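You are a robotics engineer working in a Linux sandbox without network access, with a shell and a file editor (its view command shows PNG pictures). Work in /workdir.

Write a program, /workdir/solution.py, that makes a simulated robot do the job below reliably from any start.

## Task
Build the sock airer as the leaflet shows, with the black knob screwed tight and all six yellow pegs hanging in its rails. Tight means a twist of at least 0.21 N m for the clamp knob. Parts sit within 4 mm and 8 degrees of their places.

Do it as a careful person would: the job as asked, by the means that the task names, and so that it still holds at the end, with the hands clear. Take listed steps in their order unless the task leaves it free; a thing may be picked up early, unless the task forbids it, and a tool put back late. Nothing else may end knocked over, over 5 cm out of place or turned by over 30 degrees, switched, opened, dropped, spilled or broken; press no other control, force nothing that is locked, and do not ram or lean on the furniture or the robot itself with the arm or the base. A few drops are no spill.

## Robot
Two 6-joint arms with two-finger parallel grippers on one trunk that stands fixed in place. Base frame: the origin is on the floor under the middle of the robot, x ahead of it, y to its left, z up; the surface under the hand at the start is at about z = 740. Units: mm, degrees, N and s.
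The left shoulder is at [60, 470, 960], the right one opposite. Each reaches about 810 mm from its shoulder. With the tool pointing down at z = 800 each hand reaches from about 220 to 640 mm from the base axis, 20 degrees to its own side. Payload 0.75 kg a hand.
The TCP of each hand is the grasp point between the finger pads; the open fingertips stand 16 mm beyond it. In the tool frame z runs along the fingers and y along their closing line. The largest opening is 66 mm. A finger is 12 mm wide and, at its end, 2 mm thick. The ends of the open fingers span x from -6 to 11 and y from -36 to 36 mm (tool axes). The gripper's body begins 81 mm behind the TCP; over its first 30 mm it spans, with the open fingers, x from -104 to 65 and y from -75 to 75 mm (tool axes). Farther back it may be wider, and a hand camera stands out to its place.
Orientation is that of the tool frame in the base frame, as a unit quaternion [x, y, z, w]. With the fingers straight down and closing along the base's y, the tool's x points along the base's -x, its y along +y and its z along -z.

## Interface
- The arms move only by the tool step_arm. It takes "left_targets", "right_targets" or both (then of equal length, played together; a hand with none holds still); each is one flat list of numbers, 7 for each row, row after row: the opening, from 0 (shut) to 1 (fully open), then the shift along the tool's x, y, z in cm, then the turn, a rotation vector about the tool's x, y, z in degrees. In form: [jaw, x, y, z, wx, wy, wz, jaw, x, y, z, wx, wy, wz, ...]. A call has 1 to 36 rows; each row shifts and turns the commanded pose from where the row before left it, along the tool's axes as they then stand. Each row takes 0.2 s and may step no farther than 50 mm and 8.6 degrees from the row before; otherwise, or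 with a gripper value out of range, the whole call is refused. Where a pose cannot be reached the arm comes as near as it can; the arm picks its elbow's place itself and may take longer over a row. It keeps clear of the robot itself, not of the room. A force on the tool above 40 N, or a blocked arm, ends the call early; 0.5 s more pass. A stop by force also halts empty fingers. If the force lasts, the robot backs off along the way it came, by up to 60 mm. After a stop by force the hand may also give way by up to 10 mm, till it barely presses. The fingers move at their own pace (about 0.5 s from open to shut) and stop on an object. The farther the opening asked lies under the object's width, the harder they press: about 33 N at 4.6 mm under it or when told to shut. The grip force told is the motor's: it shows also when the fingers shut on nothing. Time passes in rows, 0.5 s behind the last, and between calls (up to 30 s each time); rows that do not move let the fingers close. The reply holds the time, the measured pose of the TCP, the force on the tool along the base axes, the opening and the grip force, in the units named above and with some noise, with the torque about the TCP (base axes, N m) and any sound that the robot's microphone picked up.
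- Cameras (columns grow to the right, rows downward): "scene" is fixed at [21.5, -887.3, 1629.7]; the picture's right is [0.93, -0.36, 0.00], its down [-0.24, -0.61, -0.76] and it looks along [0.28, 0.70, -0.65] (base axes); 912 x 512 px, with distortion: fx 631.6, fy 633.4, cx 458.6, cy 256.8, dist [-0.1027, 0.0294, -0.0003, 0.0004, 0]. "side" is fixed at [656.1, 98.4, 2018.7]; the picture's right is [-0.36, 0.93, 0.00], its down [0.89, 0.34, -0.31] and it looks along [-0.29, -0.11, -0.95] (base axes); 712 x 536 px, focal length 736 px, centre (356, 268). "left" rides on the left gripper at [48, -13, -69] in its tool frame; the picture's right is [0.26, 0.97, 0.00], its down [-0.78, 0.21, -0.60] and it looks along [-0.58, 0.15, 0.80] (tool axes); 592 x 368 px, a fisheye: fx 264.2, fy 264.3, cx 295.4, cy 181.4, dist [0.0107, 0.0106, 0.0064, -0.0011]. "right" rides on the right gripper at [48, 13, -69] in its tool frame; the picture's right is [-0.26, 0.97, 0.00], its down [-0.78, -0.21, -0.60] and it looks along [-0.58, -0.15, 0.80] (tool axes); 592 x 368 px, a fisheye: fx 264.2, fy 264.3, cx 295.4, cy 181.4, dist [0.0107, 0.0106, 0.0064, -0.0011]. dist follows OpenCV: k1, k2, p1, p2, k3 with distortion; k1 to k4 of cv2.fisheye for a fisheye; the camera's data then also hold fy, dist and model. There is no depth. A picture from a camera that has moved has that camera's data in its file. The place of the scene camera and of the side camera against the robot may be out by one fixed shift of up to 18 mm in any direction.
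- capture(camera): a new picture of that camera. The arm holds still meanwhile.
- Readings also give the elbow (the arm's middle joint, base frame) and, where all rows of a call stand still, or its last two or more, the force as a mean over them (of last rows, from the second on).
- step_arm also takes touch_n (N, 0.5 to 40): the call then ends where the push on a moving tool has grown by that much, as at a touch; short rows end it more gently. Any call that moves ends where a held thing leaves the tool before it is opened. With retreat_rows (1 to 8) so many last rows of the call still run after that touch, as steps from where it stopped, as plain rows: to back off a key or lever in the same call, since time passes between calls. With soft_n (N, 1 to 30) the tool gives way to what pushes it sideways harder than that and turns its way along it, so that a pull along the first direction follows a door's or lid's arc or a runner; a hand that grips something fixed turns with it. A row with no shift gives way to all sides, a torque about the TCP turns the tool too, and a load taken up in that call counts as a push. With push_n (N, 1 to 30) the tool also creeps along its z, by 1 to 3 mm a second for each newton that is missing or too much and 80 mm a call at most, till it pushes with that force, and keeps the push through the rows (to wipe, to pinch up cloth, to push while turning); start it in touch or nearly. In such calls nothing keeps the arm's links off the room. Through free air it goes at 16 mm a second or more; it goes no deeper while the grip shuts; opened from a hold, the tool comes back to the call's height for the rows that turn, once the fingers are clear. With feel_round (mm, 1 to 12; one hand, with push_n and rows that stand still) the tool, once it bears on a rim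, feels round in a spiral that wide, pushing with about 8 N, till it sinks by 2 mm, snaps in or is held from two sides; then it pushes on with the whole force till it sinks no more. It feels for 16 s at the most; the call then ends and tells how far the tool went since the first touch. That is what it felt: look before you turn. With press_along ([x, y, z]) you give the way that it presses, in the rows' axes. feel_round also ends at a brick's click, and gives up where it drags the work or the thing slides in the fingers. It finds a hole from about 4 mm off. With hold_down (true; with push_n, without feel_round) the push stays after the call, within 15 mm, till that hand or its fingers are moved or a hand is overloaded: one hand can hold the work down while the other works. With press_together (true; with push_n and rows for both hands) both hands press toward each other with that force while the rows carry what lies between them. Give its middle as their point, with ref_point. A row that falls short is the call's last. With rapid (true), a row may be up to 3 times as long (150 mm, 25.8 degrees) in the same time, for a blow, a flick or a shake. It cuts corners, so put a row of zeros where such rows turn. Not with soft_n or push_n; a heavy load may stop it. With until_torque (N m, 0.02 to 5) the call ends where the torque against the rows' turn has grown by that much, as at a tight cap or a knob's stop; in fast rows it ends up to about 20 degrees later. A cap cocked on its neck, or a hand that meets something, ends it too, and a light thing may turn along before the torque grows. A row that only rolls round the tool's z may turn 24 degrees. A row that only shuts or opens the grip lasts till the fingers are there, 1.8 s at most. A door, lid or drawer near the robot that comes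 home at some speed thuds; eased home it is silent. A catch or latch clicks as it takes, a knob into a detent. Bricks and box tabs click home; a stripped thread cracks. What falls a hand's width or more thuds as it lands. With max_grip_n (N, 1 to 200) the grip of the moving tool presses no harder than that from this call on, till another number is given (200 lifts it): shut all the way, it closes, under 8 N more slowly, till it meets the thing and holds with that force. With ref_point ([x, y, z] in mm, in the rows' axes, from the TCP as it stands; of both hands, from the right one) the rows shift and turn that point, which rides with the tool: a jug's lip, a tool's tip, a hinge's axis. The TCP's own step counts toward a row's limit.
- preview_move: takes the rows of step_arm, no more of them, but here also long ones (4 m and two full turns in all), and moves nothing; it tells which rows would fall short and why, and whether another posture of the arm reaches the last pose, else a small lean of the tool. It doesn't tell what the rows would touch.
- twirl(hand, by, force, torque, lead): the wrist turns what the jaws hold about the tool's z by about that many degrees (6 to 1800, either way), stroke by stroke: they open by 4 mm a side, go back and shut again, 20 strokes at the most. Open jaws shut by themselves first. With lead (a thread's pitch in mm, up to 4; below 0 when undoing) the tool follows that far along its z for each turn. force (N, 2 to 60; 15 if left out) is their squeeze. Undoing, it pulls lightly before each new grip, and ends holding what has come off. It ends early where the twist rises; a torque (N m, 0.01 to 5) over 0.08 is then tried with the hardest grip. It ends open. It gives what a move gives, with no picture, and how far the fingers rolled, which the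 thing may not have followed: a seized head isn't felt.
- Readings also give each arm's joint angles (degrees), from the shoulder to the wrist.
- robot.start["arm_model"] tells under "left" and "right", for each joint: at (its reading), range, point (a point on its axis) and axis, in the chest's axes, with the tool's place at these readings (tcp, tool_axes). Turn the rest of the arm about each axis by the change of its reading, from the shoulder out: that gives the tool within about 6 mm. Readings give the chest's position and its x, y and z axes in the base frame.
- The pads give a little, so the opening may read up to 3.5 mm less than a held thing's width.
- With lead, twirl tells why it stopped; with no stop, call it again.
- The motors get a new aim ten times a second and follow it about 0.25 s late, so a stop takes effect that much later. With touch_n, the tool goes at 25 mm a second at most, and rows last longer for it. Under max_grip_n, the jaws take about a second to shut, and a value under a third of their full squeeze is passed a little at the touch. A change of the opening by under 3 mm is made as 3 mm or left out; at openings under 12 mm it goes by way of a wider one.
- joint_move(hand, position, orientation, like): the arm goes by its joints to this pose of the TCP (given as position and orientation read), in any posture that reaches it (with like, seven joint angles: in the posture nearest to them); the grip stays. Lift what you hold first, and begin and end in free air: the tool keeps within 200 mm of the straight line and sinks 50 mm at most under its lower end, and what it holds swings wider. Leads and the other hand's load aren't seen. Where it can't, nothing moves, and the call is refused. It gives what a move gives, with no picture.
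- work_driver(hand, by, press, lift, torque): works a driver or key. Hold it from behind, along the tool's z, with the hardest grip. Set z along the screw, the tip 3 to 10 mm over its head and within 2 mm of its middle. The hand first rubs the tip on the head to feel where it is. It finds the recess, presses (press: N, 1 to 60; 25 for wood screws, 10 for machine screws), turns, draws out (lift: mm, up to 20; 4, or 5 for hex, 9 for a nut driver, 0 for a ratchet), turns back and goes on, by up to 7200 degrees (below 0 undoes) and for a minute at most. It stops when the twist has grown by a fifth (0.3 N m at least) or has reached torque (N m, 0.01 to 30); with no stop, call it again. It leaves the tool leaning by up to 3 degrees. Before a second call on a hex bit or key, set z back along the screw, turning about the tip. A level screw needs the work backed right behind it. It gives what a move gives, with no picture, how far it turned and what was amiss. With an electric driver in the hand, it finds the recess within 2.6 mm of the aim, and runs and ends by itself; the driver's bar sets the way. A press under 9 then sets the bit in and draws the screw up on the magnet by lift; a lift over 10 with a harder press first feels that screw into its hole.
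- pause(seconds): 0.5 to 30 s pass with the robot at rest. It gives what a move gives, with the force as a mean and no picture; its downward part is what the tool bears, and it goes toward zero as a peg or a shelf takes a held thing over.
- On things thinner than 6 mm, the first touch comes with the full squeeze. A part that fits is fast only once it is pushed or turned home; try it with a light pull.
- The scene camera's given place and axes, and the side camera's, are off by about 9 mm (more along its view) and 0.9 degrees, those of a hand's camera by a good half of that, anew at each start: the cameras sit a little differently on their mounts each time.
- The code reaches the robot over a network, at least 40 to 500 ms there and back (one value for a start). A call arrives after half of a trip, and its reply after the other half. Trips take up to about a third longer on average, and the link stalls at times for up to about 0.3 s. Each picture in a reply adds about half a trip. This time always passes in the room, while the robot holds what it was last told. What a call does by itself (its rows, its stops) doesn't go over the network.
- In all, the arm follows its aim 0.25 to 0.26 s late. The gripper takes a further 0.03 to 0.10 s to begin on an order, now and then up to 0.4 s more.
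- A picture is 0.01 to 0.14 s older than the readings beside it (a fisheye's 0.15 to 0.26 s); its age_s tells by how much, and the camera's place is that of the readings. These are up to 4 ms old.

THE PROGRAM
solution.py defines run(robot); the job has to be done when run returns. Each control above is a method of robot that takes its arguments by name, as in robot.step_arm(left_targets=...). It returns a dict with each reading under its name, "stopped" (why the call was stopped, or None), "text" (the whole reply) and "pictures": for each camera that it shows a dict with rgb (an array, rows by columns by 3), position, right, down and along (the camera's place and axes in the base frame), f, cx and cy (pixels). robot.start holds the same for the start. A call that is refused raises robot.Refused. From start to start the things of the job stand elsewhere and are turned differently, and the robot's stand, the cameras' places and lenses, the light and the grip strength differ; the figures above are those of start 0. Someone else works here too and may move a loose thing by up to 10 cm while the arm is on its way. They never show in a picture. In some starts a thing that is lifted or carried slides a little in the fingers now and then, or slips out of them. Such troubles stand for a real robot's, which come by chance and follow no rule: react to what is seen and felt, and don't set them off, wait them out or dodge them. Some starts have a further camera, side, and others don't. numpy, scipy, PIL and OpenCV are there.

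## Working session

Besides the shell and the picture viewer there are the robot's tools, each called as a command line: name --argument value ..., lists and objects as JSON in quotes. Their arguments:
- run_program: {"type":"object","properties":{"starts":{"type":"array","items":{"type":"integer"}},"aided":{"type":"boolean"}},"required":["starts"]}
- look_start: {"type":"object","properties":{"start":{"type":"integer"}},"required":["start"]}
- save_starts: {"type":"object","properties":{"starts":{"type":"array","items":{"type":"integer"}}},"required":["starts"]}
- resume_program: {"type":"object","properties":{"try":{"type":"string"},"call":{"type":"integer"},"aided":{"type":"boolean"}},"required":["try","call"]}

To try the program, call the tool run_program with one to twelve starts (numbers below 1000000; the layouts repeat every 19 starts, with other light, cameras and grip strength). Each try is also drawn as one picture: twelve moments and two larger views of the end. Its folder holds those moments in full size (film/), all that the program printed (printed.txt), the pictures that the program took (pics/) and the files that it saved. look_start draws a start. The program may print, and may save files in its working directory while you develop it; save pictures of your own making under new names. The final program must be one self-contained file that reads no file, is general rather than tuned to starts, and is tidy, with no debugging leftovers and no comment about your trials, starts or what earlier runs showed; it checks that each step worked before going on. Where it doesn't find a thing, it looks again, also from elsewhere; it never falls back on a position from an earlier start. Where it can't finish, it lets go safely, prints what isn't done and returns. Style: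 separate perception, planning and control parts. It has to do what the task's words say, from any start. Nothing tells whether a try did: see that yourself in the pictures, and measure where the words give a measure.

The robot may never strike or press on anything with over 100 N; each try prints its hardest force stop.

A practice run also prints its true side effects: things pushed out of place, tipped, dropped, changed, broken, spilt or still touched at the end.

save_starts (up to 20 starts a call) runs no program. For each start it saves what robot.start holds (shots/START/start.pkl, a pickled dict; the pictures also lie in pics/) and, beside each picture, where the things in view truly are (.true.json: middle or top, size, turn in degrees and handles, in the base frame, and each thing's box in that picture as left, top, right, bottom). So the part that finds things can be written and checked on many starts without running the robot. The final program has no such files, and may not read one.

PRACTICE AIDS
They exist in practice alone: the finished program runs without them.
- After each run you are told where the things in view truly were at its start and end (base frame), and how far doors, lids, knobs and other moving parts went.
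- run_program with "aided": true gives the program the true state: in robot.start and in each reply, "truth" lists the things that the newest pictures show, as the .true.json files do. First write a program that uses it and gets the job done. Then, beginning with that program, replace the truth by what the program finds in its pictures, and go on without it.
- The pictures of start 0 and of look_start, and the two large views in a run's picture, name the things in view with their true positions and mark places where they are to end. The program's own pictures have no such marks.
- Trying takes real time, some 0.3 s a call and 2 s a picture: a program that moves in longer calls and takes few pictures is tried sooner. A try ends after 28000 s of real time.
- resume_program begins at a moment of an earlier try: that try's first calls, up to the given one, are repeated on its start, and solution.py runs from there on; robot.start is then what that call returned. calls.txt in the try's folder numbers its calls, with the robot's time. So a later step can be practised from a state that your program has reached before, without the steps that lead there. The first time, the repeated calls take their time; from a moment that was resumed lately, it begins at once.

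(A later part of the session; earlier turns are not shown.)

```bash
cd /workdir; cat src/e_world.py; cat dev/lib.py; cat dev/t61.py 2>/dev/null; ls dev | tr '\n' ' '
```

```text
class Seat:
    """The place of the airer's part number `index`, fixed to the part that takes it."""

    def __init__(self, index, anchor, relative):
        self.index, self.kind, self.anchor, self.relative = index, KIT[index], anchor, relative

    def pose(self, lift=0.0):
        return self.anchor.pose @ self.relative @ shift(z=lift)


class World:
    """What is known of the table: its ground, the things that are not in a hand, and what is built.

    `tower` maps numbers of the airer's parts to things; `site` is where its base is to stand.
    `foreign` is the ground as it was when the whole kit was first found: nothing that it shows is a part.
    """

    def __init__(self, things, ground):
        self.things, self.ground, self.foreign = things, ground, None
        self.tower, self.site, self.is_tight, self.daring = {}, None, False, 0.0

    def obstacles(self):
        return Obstacles(self.things, self.ground, self.daring)

    def foreseen(self, index):
        """The obstacles, apart from loose parts, when that part's turn has come."""
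        return self.obstacles().without(*self.loose()).plus(*[self.planned(k) for k in self.open_places() if k < index])

    def overhead(self, index):
        """The same for fetching that part, with room for the rails to swing as the knob is tightened."""
        yaws = (4, -11) if index > KNOB and not self.is_tight else ()
        return self.foreseen(index).plus(*[Thing(kind, self.planned(KIT.index(kind)).pose @ turn("z", yaw))
                                           for kind in PEG_HOLES for yaw in yaws])

    def loose(self, *kinds):
        return [thing for thing in self.things if thing.kind in (kinds or KIT) and thing not in self.tower.values()]

    def missing(self, kinds):
        return list((collections.Counter(kinds) - collections.Counter(thing.kind for thing in self.things)).elements())

    def open_places(self, *kinds):
        return [index for index, kind in enumerate(KIT) if index not in self.tower and kind in (kinds or KIT)]

    def planned(self, index):
        """A part of the airer where it is going to be."""
        return Thing(KIT[index], (self.tower[0].pose if self.tower else self.site) @ AIRER[index].pose)

    def seats(self, index):
        """The seats of a part, one for each way round that it can go."""
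        holder, ways = HOLDERS[index], symmetries(KIT[index])
        anchor = self.tower.get(holder) or self.planned(holder)
        return [Seat(index, anchor, within_holder(index) @ way) for way in ways[::len(ways) // 8 or 1]]

    def add(self, thing, seat):
        """Counts a thing as built in."""
        thing.pose = seat.anchor.pose @ within_holder(seat.index)
        self.tower[seat.index] = thing


KNOB_HOME = 4.5


def is_home(kind, lift):
    """Whether a part that far above its seat is as deep in as it goes without turning."""
    return lift < {"red rail": 5.5, "knob": 16, "peg": 20}.get(kind, 8)


def find_tower(views, world):
    """Fits the tower anew; if it is not near its old place, its base is looked for everywhere."""
    def fit(reach):
        best = sorted(views, key=lambda view: -tower_in_sight([view], world.tower, []).sum())[:6]
        return see_tower(best, world.tower, world.loose(), WIDE, reach)

    if fit((12, 24)) < 0.5:
        for base in find_things(views, ["base"], []):
            moved = shift(*(base.pose - world.tower[0].pose)[:2, 3])
            for part in world.tower.values():
                part.pose = moved @ part.pose
            fit((3, 90))
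    near = [view for view in views if tower_in_sight([view], world.tower, []).sum() > 100]
    fit_tower(near, stack_of(world.tower), world.loose(), NARROW)


def see_in_seat(views, world, index):
    """The part that the pictures show in or just above a seat, and its lift; (None, inf) if there is none."""
    known = world.tower.get(index)
    seated = known.pose if known else world.seats(index)[0].pose()
    screens, fits = [other for other in world.tower.values() if other is not known], []
    views = best_views(views, Thing(KIT[index], seated), 4, screens)
    for highest, doubt in ((0, 0), (ENTRY[KIT[index]], 0.08)):
        part = Thing(KIT[index], seated)
        lift, support = see_lift(views, part, seated, highest, screens)
        fits.append((support + colour_share(views, part, screens) / 2 - doubt, part, lift))
        TRACE("in seat", index, lift, support, colour_share(views, part, screens))
    merit, part, lift = max(fits, key=lambda fit: fit[0])
    return (part, lift) if merit > 0.62 else (None, np.inf)


def check_seats(views, world):
    """Counts as built what the pictures show at home in its seat. A part that is stuck above its seat counts as loose."""
    def check(index):
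        part, lift = see_in_seat(views, world, index)
        if part:
            loose[:] = [other for other in loose if other.kind != part.kind or length(other.middle() - part.middle()) > 20]
        if part and is_home(part.kind, lift):
            world.tower.setdefault(index, Thing(part.kind, part.pose @ shift(z=-lift)))
        else:
            world.tower.pop(index, None)
            stuck.extend([part] if part else [])
        if index == KNOB and lift > KNOB_HOME:
            world.is_tight = False
        return index in world.tower

    loose, stuck = [thing for thing in world.things if thing not in world.tower.values() and thing.lowest() < TABLE_Z + 60], []
    any(check(index) for index in range(min(len(stack_of(world.tower)), KNOB), 0, -1))
    for index in range(KNOB + 1, len(KIT)):
        if HOLDERS[index] in world.tower:
            check(index)
        else:
            world.tower.pop(index, None)
    world.things = [*world.tower.values(), *loose]
    return stuck


def look_for_fallen(views, world):
    """Looks on and against other things for the parts that are missing, or that fit poorly as lying on the table."""
    for thing in [thing for thing in world.loose() if thing.kind != "base" and thing.support < 0.6]:
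        world.things.remove(thing)
        other = find_fallen(views, thing.kind, world.things, world.foreign)
        world.things.append(other if other and other.support > thing.support + 0.07 else thing)
    for kind in world.missing(KIT[1:]):
        world.things += filter(None, [find_fallen(views, kind, world.things, world.foreign)])


def survey(views, world):
    """Brings what is known of the table up to date with pictures of all of it."""
    label_colours(views)
    stuck = []
    if world.tower:
        find_tower(views, world)
        stuck = check_seats(views, world)
        for view in views:
            view.place()
    if len(world.tower) == 1 and not stuck:
        world.tower = {}
    tower = [*world.tower.values(), *stuck]
    world.things = tower + still_there(views, [thing for thing in world.things if thing not in tower], tower)
    world.things += find_things(views, world.missing(KIT + FURNISHINGS), world.things, tower[1:], world.foreign)
    world.things += find_things(views, world.missing(KIT), world.things, world.things, world.foreign)
    settle_all(views, [thing for thing in world.things if thing not in tower], tower)
    if world.foreign:
        look_for_fallen(views, world)
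    world.ground = Ground(views, world.things)
    if not world.foreign and not world.missing(KIT):
        world.foreign = world.ground
    TRACE("stock", sorted(world.tower), world.missing(KIT + FURNISHINGS), [(t.kind, t.middle().round().tolist(), round(heading(t.pose[:3, 0])), round(float(t.pose[2, 2]), 1)) for t in world.loose()])
import sys,glob,pickle,time,json
sys.path[:0]=['/workdir/dev','/workdir']
exec(compile(''.join(open(f).read() for f in sorted(glob.glob('/workdir/src/*.py'))),'/workdir/all.py','exec'))
open('/workdir/all.py','w').write(''.join(open(f).read() for f in sorted(glob.glob('/workdir/src/*.py'))))
def TRACE(*a,**k): pass
def CHECK(*a): pass
from logs import load,full,pic
from mont import mont
np.set_printoptions(suppress=True,linewidth=220,precision=2)
cv2.setNumThreads(1)
KIND={'airer base':'base','airer post':'post','square hub':'hub','white rail':'white rail','red rail':'red rail','sock peg':'peg','round clamp disc':'disc','clamp knob':'knob','peg block':'peg block','post block':'post block','roller cover':'cover'}
def tcp(rep,h): return pose_of(Rotation.from_quat(rep[h+'_orientation']).as_matrix(),rep[h+'_position'])
def campose(p): return pose_of(Rotation.from_matrix(np.c_[p['right'],p['down'],p['along']]).as_matrix(),p['position'])
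def survey_views(run,use_cam=True):
    L=load(run);models={h:ArmModel(h) for h in SIDES};views=[];st=L[0][2];truth={}
    rm={h:inverse(tcp(st,h))@campose(st['pictures'][h]) for h in SIDES}
    for n,k,r in L:
        if isinstance(r,dict):
            for t in r.get('truth',[]): truth.setdefault((t['name'],round(t['centre'][0]/8),round(t['centre'][1]/8)),t)
        if n in('step_arm','start'): last=r
        if n=='capture':
            h=k['camera'];p=pic(r['pictures'][h]);T=campose(p)@inverse(rm[h]) if use_cam else tcp(last,h)
            views.append(View(p,models[h],solve_joints(SHOULDERS[h],T),last[h+'_width']))
    return models,views,list(truth.values())
def truth_things(truth):
    return [Thing(KIND[t['name']],shift(*t['centre'][:2],t['foot_top_z'][0])@turn('z',t['yaw'])) for t in truth if t['name'] in KIND and t['tilt']<5]
def draw(v,things,sc=2,gamma=.8,match=False):
    im=cv2.resize((255*(v.image[...,::-1]/255)**gamma).astype(np.uint8),None,fx=sc,fy=sc,interpolation=cv2.INTER_CUBIC)
    for t in things:
        s=EdgeSamples.of(v,t,things)
        if len(s.points)<2: continue
        s.match(1)
        for p,o,w in zip(s.pixels,s.offsets,s.weights): cv2.circle(im,tuple(np.round(((p+.5)*sc-.5)*16).astype(int)),int(6*sc),(255,0,255) if w>0 and abs(o)<.9 or not match else (255,255,0),-1,cv2.LINE_AA,4)
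    return im[::-1,::-1].copy()
def calibrated(run):
    models,views,truth=survey_views(run);e,c,th=pickle.load(open('/workdir/dev/cal7.pkl','rb'))[run]
    for h in SIDES: models[h].errors=e[h].copy()
    for v,cc in zip(views,c): v.place(cc);v.mask_fingers()
    return models,views,[Thing(k,p) for k,p in th],truth
def compare(things,truth):
    tt=[t for t in truth if t['name'] in KIND];A=[];B=[]
    for t in things:
        if t.kind in('base','hub','disc','red rail','white rail','post block'):
            c=[x for x in tt if KIND[x['name']]==t.kind]
            if c: A.append(t.middle()[:2]);B.append(c[0]['centre'][:2])
    A=np.array(A);B=np.array(B);a=A-A.mean(0);b=B-B.mean(0);th=np.degrees(np.arctan2((a[:,0]*b[:,1]-a[:,1]*b[:,0]).sum(),(a*b).sum()))
    G=shift(*B.mean(0))@turn('z',th)@shift(*-A.mean(0));out=[]
    for t in things:
        c=[x for x in tt if KIND[x['name']]==t.kind];m=carry(G,t.middle()[None])[0]
        if not c: continue
        x=min(c,key=lambda x:length(m[:2]-x['centre'][:2]));p=360/len(symmetries(t.kind));dy=(heading((G@t.pose)[:3,0])-x['yaw']+p/2)%p-p/2
        e=length(m[:2]-x['centre'][:2])
        if e>2.5 or (p>20 and abs(dy)>7) or (t.pose[2,2]<.9)!=(x['tilt']>20): out.append(f"{t.kind} {e:.1f}mm {dy:.0f}deg up{t.pose[2,2]:.1f}/{x['tilt']}")
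    return f'n={len(things)} gauge {B.mean(0)-A.mean(0)} {th:.1f}',out
def topview(g,things):
    im=np.zeros(g.heights.shape+(3,),np.uint8);im[g.table]=(0,80,0);hm=cv2.applyColorMap(np.clip(g.heights*.9,0,255).astype(np.uint8),cv2.COLORMAP_JET);im[g.heights>0]=hm[g.heights>0]
    im=cv2.resize(im,None,fx=3,fy=3,interpolation=cv2.INTER_NEAREST)
    for t in things:
        for h in t.hulls(): cv2.polylines(im,[cv2.convexHull((((h[:,:2]-g.origin)/g.step+.5)*3)[:,::-1].astype(np.int32))],True,(255,255,255))
    return im[::-1,::-1].copy()
import re
def watch_views(run):
    tags={int(m[2]):int(m[1]) for l in open(run+'/trace.txt') for m in [re.match(r'\s*(\d+).* watch .*\[v(\d+)\]',l)] if m}
    L=load(run)
    for n,k,r in L:
        if n=='capture': p=r['pictures'][k['camera']]
        if n=='note' and k['tag']=='view' and k['n'] in tags:
            m=ArmModel(k['side']);m.errors=k['errors'];v=View(pic(p),m,k['joints'],k['opening']);th=[Thing(*t) for t in k['things']];held=None
            last=th[-1]
            if len(th)>1 and last.distance(carry(k['tool'],PAD[None]))[0]<1 and k['opening']<np.max(GRIPS[last.kind][2])+2:
                held=th.pop();held.pose=v.tool@inverse(k['tool'])@held.pose;v.hidden|=v.covered_by(held.hulls())
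            tower={}
            for t in th:
                if t.kind=='peg':
                    i=min(range(7,13),key=lambda i:length((tower[HOLDERS[i]].pose@within_holder(i))[:3,3]-t.pose[:3,3]))
                else: i=KIT.index(t.kind)
                tower[i]=t
            yield k['n'],tags[k['n']],v,tower,held
def crop(v,things,point,sc=4,r=(60,50)):
    im=draw(v,things,sc,.8,True);p=v.project(point[None])[0];h,w=im.shape[:2];x,y=int(w-p[0]*sc),int(h-p[1]*sc)
    im=cv2.copyMakeBorder(im,400,400,400,400,0);return im[400+y-r[1]*sc:400+y+r[1]*sc,400+x-r[0]*sc:400+x+r[0]*sc].copy()
def logged_views(run):
    L=load(run);out={}
    for n,k,r in L:
        if n=='capture': p=pic(r['pictures'][k['camera']])
        if n=='note' and k['tag']=='view':
            m=ArmModel(k['side']);m.errors=k['errors'];out[k['n']]=(View(p,m,k['joints'],k['opening']),[Thing(*t) for t in k['things']],k)
    return out
import io as _io
class _U(pickle.Unpickler):
    def persistent_load(s,p):
        if p=='refused': return KeyError
        if p=='rgb': return np.zeros((368,592,3),np.uint8)
        if p.startswith('ground:'):
            g=Ground.__new__(Ground);g.__dict__.update(pickle.load(open(p[7:],'rb')));return g
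        return None if p=='robot' else SHAPES[p[6:]] if p.startswith('shape:') else globals()[p[6:]]
    def find_class(s,m,n): return globals()[n] if m=='__main__' else super().find_class(m,n)
def first_ground(run):
    cps=checkpoints(run);job=_U(open(f'{run}/cp{cps[1]}.pkl','rb')).load();views=views_between(run,0,cps[1],job.models);label_colours(views);return Ground(views,job.world.things)
def restore(run,call):
    job=_U(open(f'{run}/cp{call}.pkl','rb')).load()
    if job.world and not hasattr(job.world,'foreign'): job.world.foreign=_U(open(f'{run}/cp{checkpoints(run)[1]}.pkl','rb')).load().world.ground
    return job
def checkpoints(run): return sorted(int(re.search(r'cp(\d+)',f)[1]) for f in glob.glob(run+'/cp*.pkl'))
def views_between(run,a,b,models,L=None):
    L=L or load(run);st=L[0][2];rm={h:inverse(tcp(st,h))@campose(st['pictures'][h]) for h in SIDES};c=0;out=[];last=st
    for n,k,r in L[1:]:
        if n=='note': continue
        c+=1
        if n=='capture':
            if a<c<=b:
                h=k['camera'];p=pic(r['pictures'][h]);v=View(p,models[h],solve_joints(SHOULDERS[h],campose(p)@inverse(rm[h])),last[h+'_width']);v.call=c;out.append(v)
        elif isinstance(r,dict): last=r
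    return out
# first surveys: knob attitude
import lib
from lib import *
from multiprocessing import Pool
def one(run):
    try: cps=checkpoints(run);job=restore(run,cps[1])
    except Exception as e: return run+' '+str(e)[:50]
    views=views_between(run,0,cps[1],job.models)[:16];label_colours(views);w=job.world;out=[]
    lib.TRACE=lambda *x,**k:out.append(f'{x[1]}:{np.round(x[2],2)}' if x[0]=='hole' else '')
    old=w.loose('knob')[0];others=[t for t in w.things if t is not old]
    r=find_things(views,['knob'],others)
    if not r: return run[-11:]+' none'
    k=r[0];s=fit_resting(best_views(views,k,6),k,others)
    return f'{run[-11:]} old {old.pose[2,2]:.0f} new {k.pose[2,2]:.0f} {s:.2f} d{length(k.middle()-old.middle()):.1f} '+' '.join([o for o in out if o][-2:])
if __name__=='__main__':
  with Pool(2) as p:
    for r in p.imap(one,sorted(glob.glob('/workdir/runs/03[2347]_*'))): print(r,flush=True)
build.py bundle0.py cal2.pkl cal7.pkl calls.py col.pkl e1.py ed.py ex10.py ex12.py ex13.py ex14.py ex15.py ex16.py ex17.py ex18.py ex19.py ex2.py ex20.py ex3.py ex4.py ex6.py ex8.py ex9.py exA.py exB.py exC.py exD.py exDrop.py exK.py exlib.py fing0.py fing1.py fing2.py fit0.py kin0.py layouts.py lib.py logs.py rec.py show.py sim.py sol038.py src_ctx3 src_ctx5 src_ctx6 stats.py survey_pick.py t1.py t10.py t11.py t12.py t13.py t14.py t15.py t16.py t17.py t18.py t2.py t20.py t21.py t22.py t23.py t24.py t25.py t26.py t27.py t28.py t29.py t3.py t30.py t31.py t4.py t40.py t41.py t42.py t43.py t44.py t45.py t46.py t47.py t5.py t50.py t51.py t52.py t53.py t54.py t55.py t56.py t57.py t58.py t59.py t6.py t60.py t61.py t62.py t63.py t7.py t8.py t9.py taps.py tr.py vis0.py 
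```

```bash
cd /workdir; export OMP_NUM_THREADS=1; python dev/tr.py 039_start61 0 140 'candidates|stock|TROUBLE' 260 40; cat dev/t52.py; cat dev/t63.py; cat src/c_vision.py
```

```text
37 candidates base [([487.0, -36.0], 1.36, 0.28), ([469.0, -47.0], 1.12, 0.16), ([469.0, -16.0], 0.96, 0.12), ([654.0, 143.0], 0.96, 0.15)]
37 candidates hub [([523.0, -224.0], 2.06, 0.59)]
37 candidates disc [([313.0, 49.0], 2.16, 0.62)]
37 candidates red rail [([524.0, 241.0], 1.84, 0.48), ([524.0, 241.0], 1.89, 0.52), ([502.0, 240.0], 1.43, 0.32), ([503.0, 240.0], 1.43, 0.32)]
37 candidates white rail [([416.0, 148.0], 2.02, 0.57), ([416.0, 148.0], 1.9, 0.51), ([396.0, 149.0], 1.49, 0.32), ([395.0, 149.0], 1.44, 0.3)]
37 candidates peg block [([355.0, -244.0], 1.73, 0.5), ([659.0, 136.0], 1.13, 0.19), ([637.0, -183.0], 1.16, 0.21), ([637.0, 112.0], 1.11, 0.2)]
37 candidates post block [([464.0, -331.0], 1.74, 0.49), ([215.0, 81.0], 1.14, 0.22), ([215.0, 172.0], 1.15, 0.23), ([215.0, 152.0], 1.09, 0.2)]
37 candidates base [([486.0, -36.0], 1.43, 0.31), ([469.0, -46.0], 1.14, 0.18), ([469.0, -16.0], 1.02, 0.14), ([450.0, -32.0], 0.91, 0.11)]
37 candidates hub [([521.0, -220.0], 2.33, 0.77)]
37 candidates disc [([311.0, 47.0], 2.33, 0.73)]
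37 candidates red rail [([522.0, 237.0], 2.2, 0.73), ([522.0, 237.0], 2.19, 0.72), ([544.0, 237.0], 1.73, 0.5), ([501.0, 236.0], 1.62, 0.44)]
37 candidates white rail [([420.0, 143.0], 1.97, 0.5), ([413.0, 144.0], 2.17, 0.65), ([402.0, 144.0], 1.74, 0.46), ([441.0, 142.0], 1.48, 0.31)]
37 candidates peg block [([356.0, -243.0], 2.03, 0.67), ([629.0, -176.0], 1.18, 0.21), ([637.0, 113.0], 1.1, 0.17), ([661.0, 129.0], 1.14, 0.19)]
37 candidates post block [([466.0, -329.0], 2.07, 0.7), ([625.0, 143.0], 1.23, 0.27), ([471.0, -5.0], 1.12, 0.2), ([215.0, -405.0], 1.22, 0.28)]
37 candidates post [([466.0, -329.0], 2.19, 0.66)]
37 candidates peg [([589.0, -282.0], 2.33, 0.68), ([592.0, -284.0], 1.45, 0.23), ([337.0, -427.0], 2.02, 0.62), ([324.0, -118.0], 1.95, 0.62), ([282.0, -352.0], 1.88, 0.61), ([347.0, -361.0], 1.82, 0.61), ([286.0, -274.0], 1.69, 0.57), ([282.0, -352.0], 1.24, 0.2
37 candidates knob [([361.0, -52.0], 2.34, 0.72), ([361.0, -52.0], 2.19, 0.71)]
37 candidates cover [([411.0, -462.0], 1.12, 0.49), ([428.0, -424.0], 0.59, 0.17), ([411.0, -463.0], 1.04, 0.49)]
37 candidates base [([486.0, -36.0], 1.43, 0.31), ([469.0, -46.0], 1.14, 0.18), ([469.0, -16.0], 1.02, 0.14), ([450.0, -32.0], 0.91, 0.11)]
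37 stock [] ['base'] [('hub', [521.0, -220.0, 746.0], 76, 1.0), ('disc', [311.0, 47.0, 745.0], 7, 1.0), ('red rail', [523.0, 237.0, 749.0], -178, 1.0), ('white rail', [414.0, 144.0, 749.0], 176, 1.0), ('post', [466.0, -329.0, 847.0], 69, 1.0), ('peg', [589.0, -28
48 candidates base [([486.0, -37.0], 1.44, 0.31), ([469.0, -46.0], 1.15, 0.18), ([469.0, -16.0], 1.02, 0.13), ([630.0, 119.0], 0.97, 0.14)]
48 candidates red rail [([523.0, 237.0], 2.2, 0.72), ([523.0, 237.0], 2.21, 0.73), ([544.0, 238.0], 1.73, 0.5), ([502.0, 236.0], 1.63, 0.45)]
48 candidates white rail [([414.0, 144.0], 2.13, 0.6), ([414.0, 144.0], 2.17, 0.65), ([402.0, 145.0], 1.73, 0.45), ([440.0, 142.0], 1.47, 0.3)]
48 candidates base [([486.0, -37.0], 1.44, 0.31), ([469.0, -46.0], 1.15, 0.18), ([469.0, -16.0], 1.02, 0.13), ([630.0, 119.0], 0.97, 0.14)]
48 stock [] ['base'] [('hub', [522.0, -220.0, 746.0], 77, 1.0), ('disc', [312.0, 47.0, 745.0], 7, 1.0), ('post', [466.0, -329.0, 847.0], 69, 1.0), ('peg', [590.0, -282.0, 772.0], 136, 1.0), ('peg', [337.0, -427.0, 772.0], -25, 1.0), ('peg', [324.0, -118.0, 772.0]
48 TROUBLE the base is not to be seen ['step']
84 candidates base [([485.0, -33.0], 1.39, 0.28), ([469.0, -46.0], 1.18, 0.19), ([469.0, -16.0], 1.03, 0.14), ([451.0, -33.0], 0.93, 0.11)]
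84 candidates white rail [([414.0, 144.0], 2.19, 0.64), ([414.0, 144.0], 2.18, 0.66), ([436.0, 142.0], 1.62, 0.37), ([436.0, 142.0], 1.59, 0.4)]
84 candidates base [([485.0, -33.0], 1.39, 0.28), ([469.0, -46.0], 1.18, 0.19), ([469.0, -16.0], 1.03, 0.14), ([451.0, -33.0], 0.93, 0.11)]
84 stock [] ['base'] [('hub', [522.0, -220.0, 746.0], 77, 1.0), ('disc', [312.0, 47.0, 745.0], 7, 1.0), ('post', [466.0, -329.0, 847.0], 69, 1.0), ('peg', [590.0, -282.0, 772.0], 138, 1.0), ('peg', [338.0, -427.0, 772.0], 63, 1.0), ('peg', [324.0, -118.0, 772.0],
96 candidates base [([485.0, -33.0], 1.39, 0.28), ([469.0, -46.0], 1.18, 0.19), ([469.0, -16.0], 1.03, 0.14), ([451.0, -33.0], 0.92, 0.11)]
96 candidates red rail [([523.0, 237.0], 2.2, 0.72), ([533.0, 237.0], 1.97, 0.57), ([512.0, 237.0], 1.85, 0.57), ([544.0, 238.0], 1.68, 0.47)]
96 candidates white rail [([414.0, 144.0], 2.18, 0.64), ([414.0, 144.0], 2.19, 0.66), ([436.0, 143.0], 1.63, 0.38), ([436.0, 143.0], 1.6, 0.4)]
96 candidates base [([485.0, -33.0], 1.39, 0.28), ([469.0, -46.0], 1.18, 0.19), ([469.0, -16.0], 1.03, 0.14), ([451.0, -33.0], 0.91, 0.11)]
96 stock [] ['base'] [('hub', [522.0, -220.0, 746.0], 77, 1.0), ('disc', [312.0, 46.0, 745.0], 7, 1.0), ('post', [467.0, -329.0, 847.0], 69, 1.0), ('peg', [590.0, -282.0, 772.0], 138, 1.0), ('peg', [338.0, -427.0, 772.0], 67, 1.0), ('peg', [324.0, -119.0, 772.0],
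96 TROUBLE the base is not to be seen ['step']
132 candidates base [([486.0, -39.0], 1.85, 0.59), ([469.0, -26.0], 1.13, 0.18), ([460.0, -47.0], 1.02, 0.12), ([491.0, -18.0], 1.03, 0.17)]
132 candidates white rail [([417.0, 144.0], 2.02, 0.53), ([414.0, 144.0], 2.18, 0.65), ([402.0, 145.0], 1.75, 0.47), ([440.0, 142.0], 1.49, 0.31)]
132 stock [] [] [('hub', [521.0, -220.0, 746.0], 77, 1.0), ('disc', [312.0, 46.0, 745.0], 7, 1.0), ('post', [466.0, -329.0, 847.0], 70, 1.0), ('peg', [589.0, -282.0, 772.0], 137, 1.0), ('peg', [338.0, -427.0, 772.0], 64, 1.0), ('peg', [324.0, -118.0, 772.0], -176,
import lib
from lib import *
from multiprocessing import Pool
def one(a):
    r,a,b=a;run=f'/workdir/runs/{r}';job=restore(run,a);w=job.world;w.daring=0;views=views_between(run,a,b,job.models)[-16:];out=[]
    lib.TRACE=lambda *x,**k:out.append(' '.join(f'{k[:5]}{v*100:.0f}' for k,v in x[1]) if x[0]=='still there' else f'{x[1]}:{x[2]:.0f}/{x[3]*100:.0f}/{x[4]*100:.0f}' if x[0]=='in seat' and x[4]>.3 else f'{x[1:3]} {[t for t in x[3] if t[3]<.9 or "rail" in t[0]]}' if x[0]=='stock' else '')
    t0=time.time();survey(views,w);return f'{r}/{a} {time.time()-t0:.0f}s '+' '.join(o for o in out if o)
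if __name__=='__main__':
  with Pool(2) as p:
    for r in p.imap(one,eval(sys.argv[1])): print(r,flush=True)
from lib import *
PAL=np.array([[128,0,128],[0,110,0],[255,255,0],[200,200,200],[0,0,0],[60,130,190],[0,230,255],[0,0,255],[255,0,0]],np.uint8)
def labelcrop(v,labels,point,sc=4,r=(35,30)):
    im=cv2.resize(PAL[labels],None,fx=sc,fy=sc,interpolation=cv2.INTER_NEAREST)[::-1,::-1];p=v.project(point[None])[0];h,w=im.shape[:2];x,y=int(w-p[0]*sc),int(h-p[1]*sc)
    im=cv2.copyMakeBorder(im.copy(),400,400,400,400,0);return im[400+y-r[1]*sc:400+y+r[1]*sc,400+x-r[0]*sc:400+x+r[0]*sc].copy()
if __name__=='__main__':
    run='/workdir/runs/037_start54';job=restore(run,376);w=job.world;views=views_between(run,342,376,job.models)[-16:];label_colours(views);g=first_ground(run)
    P=np.array([372,-139,792.]);t=Thing('knob',shift(*P-[0,0,11]));print(g.is_open[g.cells(P+np.outer(np.arange(-18,19,6),Z))])
    vs=best_views(views,t,4,w.things)
    cv2.imwrite('/workdir/view/a.png',np.vstack([np.hstack([crop(v,[],P,4,(35,30)) for v in vs]),np.hstack([labelcrop(v,v.labels,P) for v in vs])]))


# ======================================================================================
# Perception: pictures, and fitting the things' edges to them
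# ======================================================================================

class View:
    """One picture of a hand camera, with the joint readings and the opening at that moment."""

    def __init__(self, picture, model, joints, opening):
        self.image = picture["rgb"].astype(np.float32)
        self.focal = np.array([picture["f"], picture["fy"]])
        self.centre = np.array([picture["cx"], picture["cy"]])
        self.lens = np.array(picture["dist"])
        self.model, self.joints, self.opening = model, joints, opening
        self.place()
        self.mask_fingers()

    def place(self, correction=(0, 0, 0, 0, 0, 0)):
        """Puts the camera where the arm's model has it, apart from a small correction."""
        self.camera = self.model.camera(self.joints) @ from_twist(np.array(correction, float))
        self.tool = self.camera @ inverse(self.model.mount())

    def mask_fingers(self):
        """Marks the pixels that show the fingers or lie outside the lens's circle."""
        rim = np.ones(self.image.shape[:2], np.uint8)
        cv2.circle(rim, tuple(int(c) for c in self.centre), 287, 0, -1)
        rim[:4] = rim[-4:] = rim[:, :4] = rim[:, -4:] = 1
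        self.hidden = (rim > 0) | self.covered_by(carry(self.tool, hull) for hull in finger_hulls(self.opening))

    def covered_by(self, hulls):
        """The pixels in or next to the outlines of convex sets of points."""
        mask = np.zeros(self.image.shape[:2], np.uint8)
        steps = np.linspace(0, 1, 8, endpoint=False)[:, None]
        for hull in hulls:
            points = carry(inverse(self.camera), hull)
            if points[:, 2].max() > 2:
                points[:, 2] = np.maximum(points[:, 2], 2)
                flat = (points[:, :2] / points[:, 2:]).astype(np.float32)
                corners = unit(points[cv2.convexHull(flat, returnPoints=False)[:, 0]])
                border = corners[:, None] * (1 - steps) + np.roll(corners, -1, 0)[:, None] * steps
                cv2.fillPoly(mask, [np.round(self.pixels(border.reshape(-1, 3))).astype(np.int32)], 1)
        return cv2.dilate(mask, np.ones((7, 7), np.uint8)) > 0

    def _stretch(self, angle):
        k, square = self.lens.astype(angle.dtype), angle * angle
        return 1 + square * (k[0] + square * (k[1] + square * (k[2] + square * k[3])))

    def pixels(self, points):
        """Pixels of points given in the camera's frame."""
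        radius = np.hypot(points[..., 0], points[..., 1]) + 1e-6
        angle = np.arctan2(radius, points[..., 2])
        return points[..., :2] * (angle * self._stretch(angle) / radius)[..., None] * self.focal + self.centre

    def project(self, points):
        return self.pixels(carry(inverse(self.camera), points))

    def rays(self, pixels):
        """Directions, in the camera's frame, that belong to pixels."""
        flat = (pixels - self.centre) / self.focal
        angle = radius = length(flat) + 1e-9
        for _ in range(6):
            angle = radius / self._stretch(angle)
        return np.concatenate([flat * (np.sin(angle) / radius)[..., None], np.cos(angle)[..., None]], -1)

    def cells(self, pixels):
        """Row and column indices of pixels; those outside fall on the hidden border."""
        height, width = self.hidden.shape
        cells = np.clip(pixels + 0.5, 0, [width - 1, height - 1]).astype(int)
        return cells[..., 1], cells[..., 0]

    def contrast_across(self, pixels, normals, reach):
        """Colour contrast along short lines across an edge: offsets, and one row for each line."""
        offsets = np.arange(-reach - 1, reach + 1.01, 0.5)
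        lines = pixels[:, None] + normals[:, None] * offsets[:, None]
        colours = 0
        for side in (-1, 0, 1):
            at = (lines + side * normals[:, None, ::-1] * [1, -1]).astype(np.float32)
            colours += cv2.remap(self.image, at, None, cv2.INTER_CUBIC, borderMode=cv2.BORDER_REPLICATE) / 3
        change = length(colours[:, 4:] - colours[:, :-4])
        return offsets[2:-2], change / (colours[:, 2:-2].mean(-1) + 40) * 160

    def edge_maps(self):
        """For each of eight directions, how clear an edge across it lies near each pixel."""
        logs = np.log(cv2.GaussianBlur(self.image, (0, 0), 1.0) + 40)
        slopes = np.stack([cv2.Sobel(logs, cv2.CV_32F, *order, scale=2) for order in ((1, 0), (0, 1))], -1)
        across = [length(slopes @ way) for way in turn("z", np.arange(8) * 22.5)[:, :2, 0].astype(np.float32)]
        maps = (cv2.dilate(np.clip(across[k] - 2 * across[k - 4], 0, 1), np.ones((3, 3))) for k in range(8))
        return np.where(self.hidden, 0.2, [cv2.GaussianBlur(edges, (0, 0), 1.2) for edges in maps])


def meeting(eye, points, thing, margin):
    """At what share of the way from `eye` to each point the sight meets the thing, grown by `margin`; inf if never."""
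    eye, points = carry(inverse(thing.pose), eye[None])[0], carry(inverse(thing.pose), points)
    way = points - eye + 1e-9
    first = np.full(len(points), np.inf)
    for centre, half, is_round in thing.shape.solids:
        ends = (centre - eye + np.array([[[-1]], [[1]]]) * (half + margin)) / way
        enter, leave = ends.min(0).max(1), ends.max(0).min(1)
        if is_round:
            a, b = (way[:, :2] ** 2).sum(1), way[:, :2] @ (eye - centre)[:2]
            root = np.sqrt(np.maximum(b * b - a * (length((eye - centre)[:2]) ** 2 - (half[0] + margin) ** 2), 0))
            enter, leave = np.maximum(enter, (-b - root) / a), np.minimum(leave, (-b + root) / a)
        first = np.where((enter < leave) & (leave > 0), np.minimum(first, enter), first)
    return first


def blocked(eye, points, thing, margin):
    """Which of the points the thing, grown by `margin`, hides from `eye`."""
    return meeting(eye, points, thing, margin) < 1


class EdgeSamples:
    """Points on model edges as one view should show them, and where it does show edges."""

    def __init__(self, view, frame, points, directions, spacing):
        self.view, self.points = view, points
        local = carry(frame, points)
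        self.pixels = view.pixels(local)
        tangents = (view.pixels(carry(frame, points + 0.1 * directions)) - self.pixels) / 0.1
        self.normals = unit(tangents)[:, ::-1] * [-1, 1]
        self.worth = np.minimum(length(tangents) * spacing / 3, 1)
        self.weights = self.worth

    @classmethod
    def of(cls, view, thing, others):
        """The edges of the thing that neither it, the fingers nor the other things hide."""
        eye = view.camera[:3, 3]
        own_eye = carry(inverse(thing.pose), eye[None])[0]
        edges, hollow = thing.shape.outline_from(own_eye)
        sight = own_eye - edges[:, 0]
        facing = (unit(sight)[:, None] * edges[:, 2:]).sum(-1)
        thin = (facing.min(1) > 0) & (facing.min(1) < length(sight) / 900)
        keep = np.where(hollow, facing[:, 0] > 0.15, (facing.max(1) > 0.05) & ~thin)
        edges = edges[keep]
        world = carry(thing.pose, edges[:, 0])
        keep = ~view.hidden[view.cells(view.project(world))] & ~blocked(eye, world, thing, -0.6)
        for other in others:
            if other is not thing and keep.any() and may_overlap(eye, thing, other):
                keep &= ~blocked(eye, world + unit(eye - world) * 3, other, 0.8)
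        return cls(view, inverse(view.camera) @ thing.pose, edges[keep, 0], edges[keep, 1], thing.shape.step)

    def match(self, spread, share=0.0):
        """Takes for each sample the best edge within some `spread` pixels that has a share of the top contrast."""
        offsets, contrast = self.view.contrast_across(self.pixels, self.normals, max(3, round(2.5 * spread)))
        inner = contrast[:, 1:-1]
        peaks = (inner >= contrast[:, :-2]) & (inner > contrast[:, 2:]) & (inner > np.maximum(9, share * inner.max(1, keepdims=True)))
        merit = peaks * np.sqrt(inner) * np.exp(-offsets[1:-1] ** 2 / (2 * spread ** 2))
        best, rows = merit.argmax(1) + 1, np.arange(len(merit))
        a, b, c = (contrast[rows, best + k] for k in (-1, 0, 1))
        self.offsets = offsets[best] + 0.25 * (a - c) / np.minimum(a - 2 * b + c, -1e-6)
        self.found = self.pixels + self.normals * self.offsets[:, None]
        self.weights = self.worth * (merit.max(1) > 0) * np.minimum(b / 35, 1)
        return self

    def linearise(self, frame):
        """Misfits in pixels, and their slopes for a twist of the points in their own frame."""
        local = carry(frame, self.points)
        pixels = self.view.pixels(local)
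        moved = self.view.pixels(local + 0.01 * frame[:3, :3].T[:, None])
        slopes = ((moved - pixels) * self.normals).sum(-1).T / 0.01
        return pixels, np.hstack([slopes, np.radians(np.cross(self.points, slopes))])

    def equations(self, frame, spread):
        """Robust normal equations for a twist of the points in their own frame."""
        pixels, slopes = self.linearise(frame)
        misfit = ((pixels - self.found) * self.normals).sum(1)
        weighted = slopes * (self.weights / (1 + (2 * misfit / spread) ** 2) / spread ** 2)[:, None]
        return weighted.T @ slopes, weighted.T @ misfit

    def support(self):
        """How much of the outline the picture bears out, and how much it could."""
        borne_out = np.sqrt(self.weights * self.worth) * np.exp(-self.offsets ** 2 / 0.9)
        return np.array([borne_out.sum(), self.worth.sum()])


def may_overlap(eye, a, b):
    """Whether two things can overlap in a picture taken from `eye`."""
    sights = [thing.middle() - eye for thing in (a, b)]
    sizes = [min(1, thing.shape.radius / length(sight)) for thing, sight in zip((a, b), sights)]
    return angle_between(*sights) < np.degrees(np.arcsin(sizes).sum())


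def likely_moves(views, things, screens, frame, bounds):
    """A few unlike moves of the things together, each a bounded twist in `frame`, that lay their edges on the pictures' edges."""
    moves = frame @ from_twist(np.random.default_rng(0).uniform(-1, 1, (7000, 6)) * bounds) @ inverse(frame)
    scores = np.zeros(len(moves))
    for view in views:
        maps, seen_moves = view.edge_maps(), (inverse(view.camera) @ moves).astype(np.float32)
        for thing in things:
            samples = EdgeSamples.of(view, thing, [*things, *screens])
            some = slice(None, None, len(samples.points) // 110 + 1)
            cells = view.cells(view.pixels(carry(seen_moves, carry(thing.pose, samples.points[some]).astype(np.float32))))
            directions = np.round(heading(samples.normals[some]) / 22.5).astype(int) % 8
            scores += maps[(directions, *cells)] @ samples.worth[some] * some.step
    corners, chosen = carry(moves, np.concatenate([carry(thing.pose, thing.shape.corners[::5]) for thing in things])), []
    for _ in range(4):
        chosen.append(scores.argmax())
        scores[length(corners - corners[chosen[-1]]).max(1) < 4] = -1
    return moves[chosen]


def freedom(thing, frame, spreads):
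    """The thing's own twists that stand for one standard deviation along each axis of `frame`."""
    return adjoint(inverse(thing.pose) @ frame) * np.asarray(spreads, float)


def lying_freedom(thing, mm, degrees):
    """Freedom of a thing that rests on the table."""
    return freedom(thing, shift(*thing.middle()), [mm, mm, 0, 0, 0, degrees])


ARM_SPREADS = np.array([1.5, 1.5, 1.5, 3, 3, 3, 8, 8, 10, 3, 3, 6, 0.4, 0.4, 0.4])
VIEW_SPREADS = np.array([0.6, 0.6, 0.6, 0.12, 0.12, 0.12])
STILL = np.zeros(6)


def error_slopes(pose_now, model):
    """Twists of `pose_now()` for one standard deviation of each of the arm's errors."""
    errors, before, slopes = model.errors, inverse(pose_now()), []
    for nudge in 0.01 * np.diag(ARM_SPREADS):
        model.errors = errors + nudge
        slopes.append(before @ pose_now())
    model.errors = errors
    return to_twist(np.array(slopes)).T / 0.01


def adjust(views, loose, schedule, joined=None, screens=(), view_spreads=VIEW_SPREADS, calibrate=False):
    """Moves things, and the cameras a little, till the things' edges lie on those in the pictures.

    `loose` maps things to their own freedom, `joined` some of them to one that they share, and
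    `screens` only hide. `schedule` gives the search widths in pixels. With `calibrate` the arms' errors
    are fitted too, helped by the fingers' outline. Returns the support for each thing.
    """
    models = list(dict.fromkeys(view.model for view in views)) if calibrate else []
    joined, columns, size = joined or {}, {}, 0
    for item in [*views, *loose, *models, "shared"]:
        width = 15 if item in models else 6
        columns[item], size = np.arange(size, size + width), size + width
    x = np.zeros(size)
    for model in models:
        x[columns[model]] = model.errors / ARM_SPREADS
    first_poses = {thing: thing.pose for thing in loose}
    things = list(loose)

    def settle():
        for model in models:
            model.errors = x[columns[model]] * ARM_SPREADS
        for view in views if view_spreads.any() else ():
            view.place(x[columns[view]] * view_spreads)
        for thing, twists in loose.items():
            together = from_twist(joined[thing] @ x[columns["shared"]]) if thing in joined else np.eye(4)
            thing.pose = first_poses[thing] @ together @ from_twist(twists @ x[columns[thing]])

    def add(samples, frame, spread, *blocks):
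        matrix, vector = samples.equations(frame, spread)
        index = np.concatenate([columns[item] for item, _ in blocks])
        slopes = np.hstack([slope for _, slope in blocks])
        normal[np.ix_(index, index)] += slopes.T @ matrix @ slopes
        gradient[index] += slopes.T @ vector

    settle()
    for spread in schedule:
        seen = {(view, thing): EdgeSamples.of(view, thing, [*things, *screens]) for view in views for thing in things}
        seen = {key: samples.match(spread) for key, samples in seen.items() if len(samples.points) > 3}
        fingers, arm_slopes = {}, {}
        for view in views if calibrate else ():
            view.mask_fingers()
            mount = view.model.mount()
            outline = finger_outline(view.opening, mount[:3, 3])
            fingers[view] = EdgeSamples(view, inverse(mount), *outline, 2.0).match(2 * spread - 1, share=0.7)
            arm_slopes[view] = error_slopes(lambda v=view: v.model.camera(v.joints), view.model)
        for _ in range(2):
            normal, gradient = np.eye(size), x.copy()
            for (view, thing), samples in seen.items():
                frame = inverse(view.camera) @ thing.pose
                from_camera = -adjoint(inverse(frame))
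                blocks = [(view, from_camera * view_spreads), (thing, loose[thing])]
                blocks += [("shared", joined[thing])] if thing in joined else []
                blocks += [(view.model, from_camera @ arm_slopes[view])] if calibrate else []
                add(samples, frame, spread, *blocks)
            for view, samples in fingers.items():
                mount = view.model.mount()
                add(samples, inverse(mount), 2 * spread - 1, (view.model, -adjoint(mount) @ np.diag(ARM_SPREADS)[9:]))
            x -= np.linalg.solve(normal, gradient)
            settle()
    support = {thing: np.array([0.0, 3.0]) for thing in things}
    for (_, thing), samples in seen.items():
        support[thing] += samples.support()
    return {thing: found / possible for thing, (found, possible) in support.items()}
```

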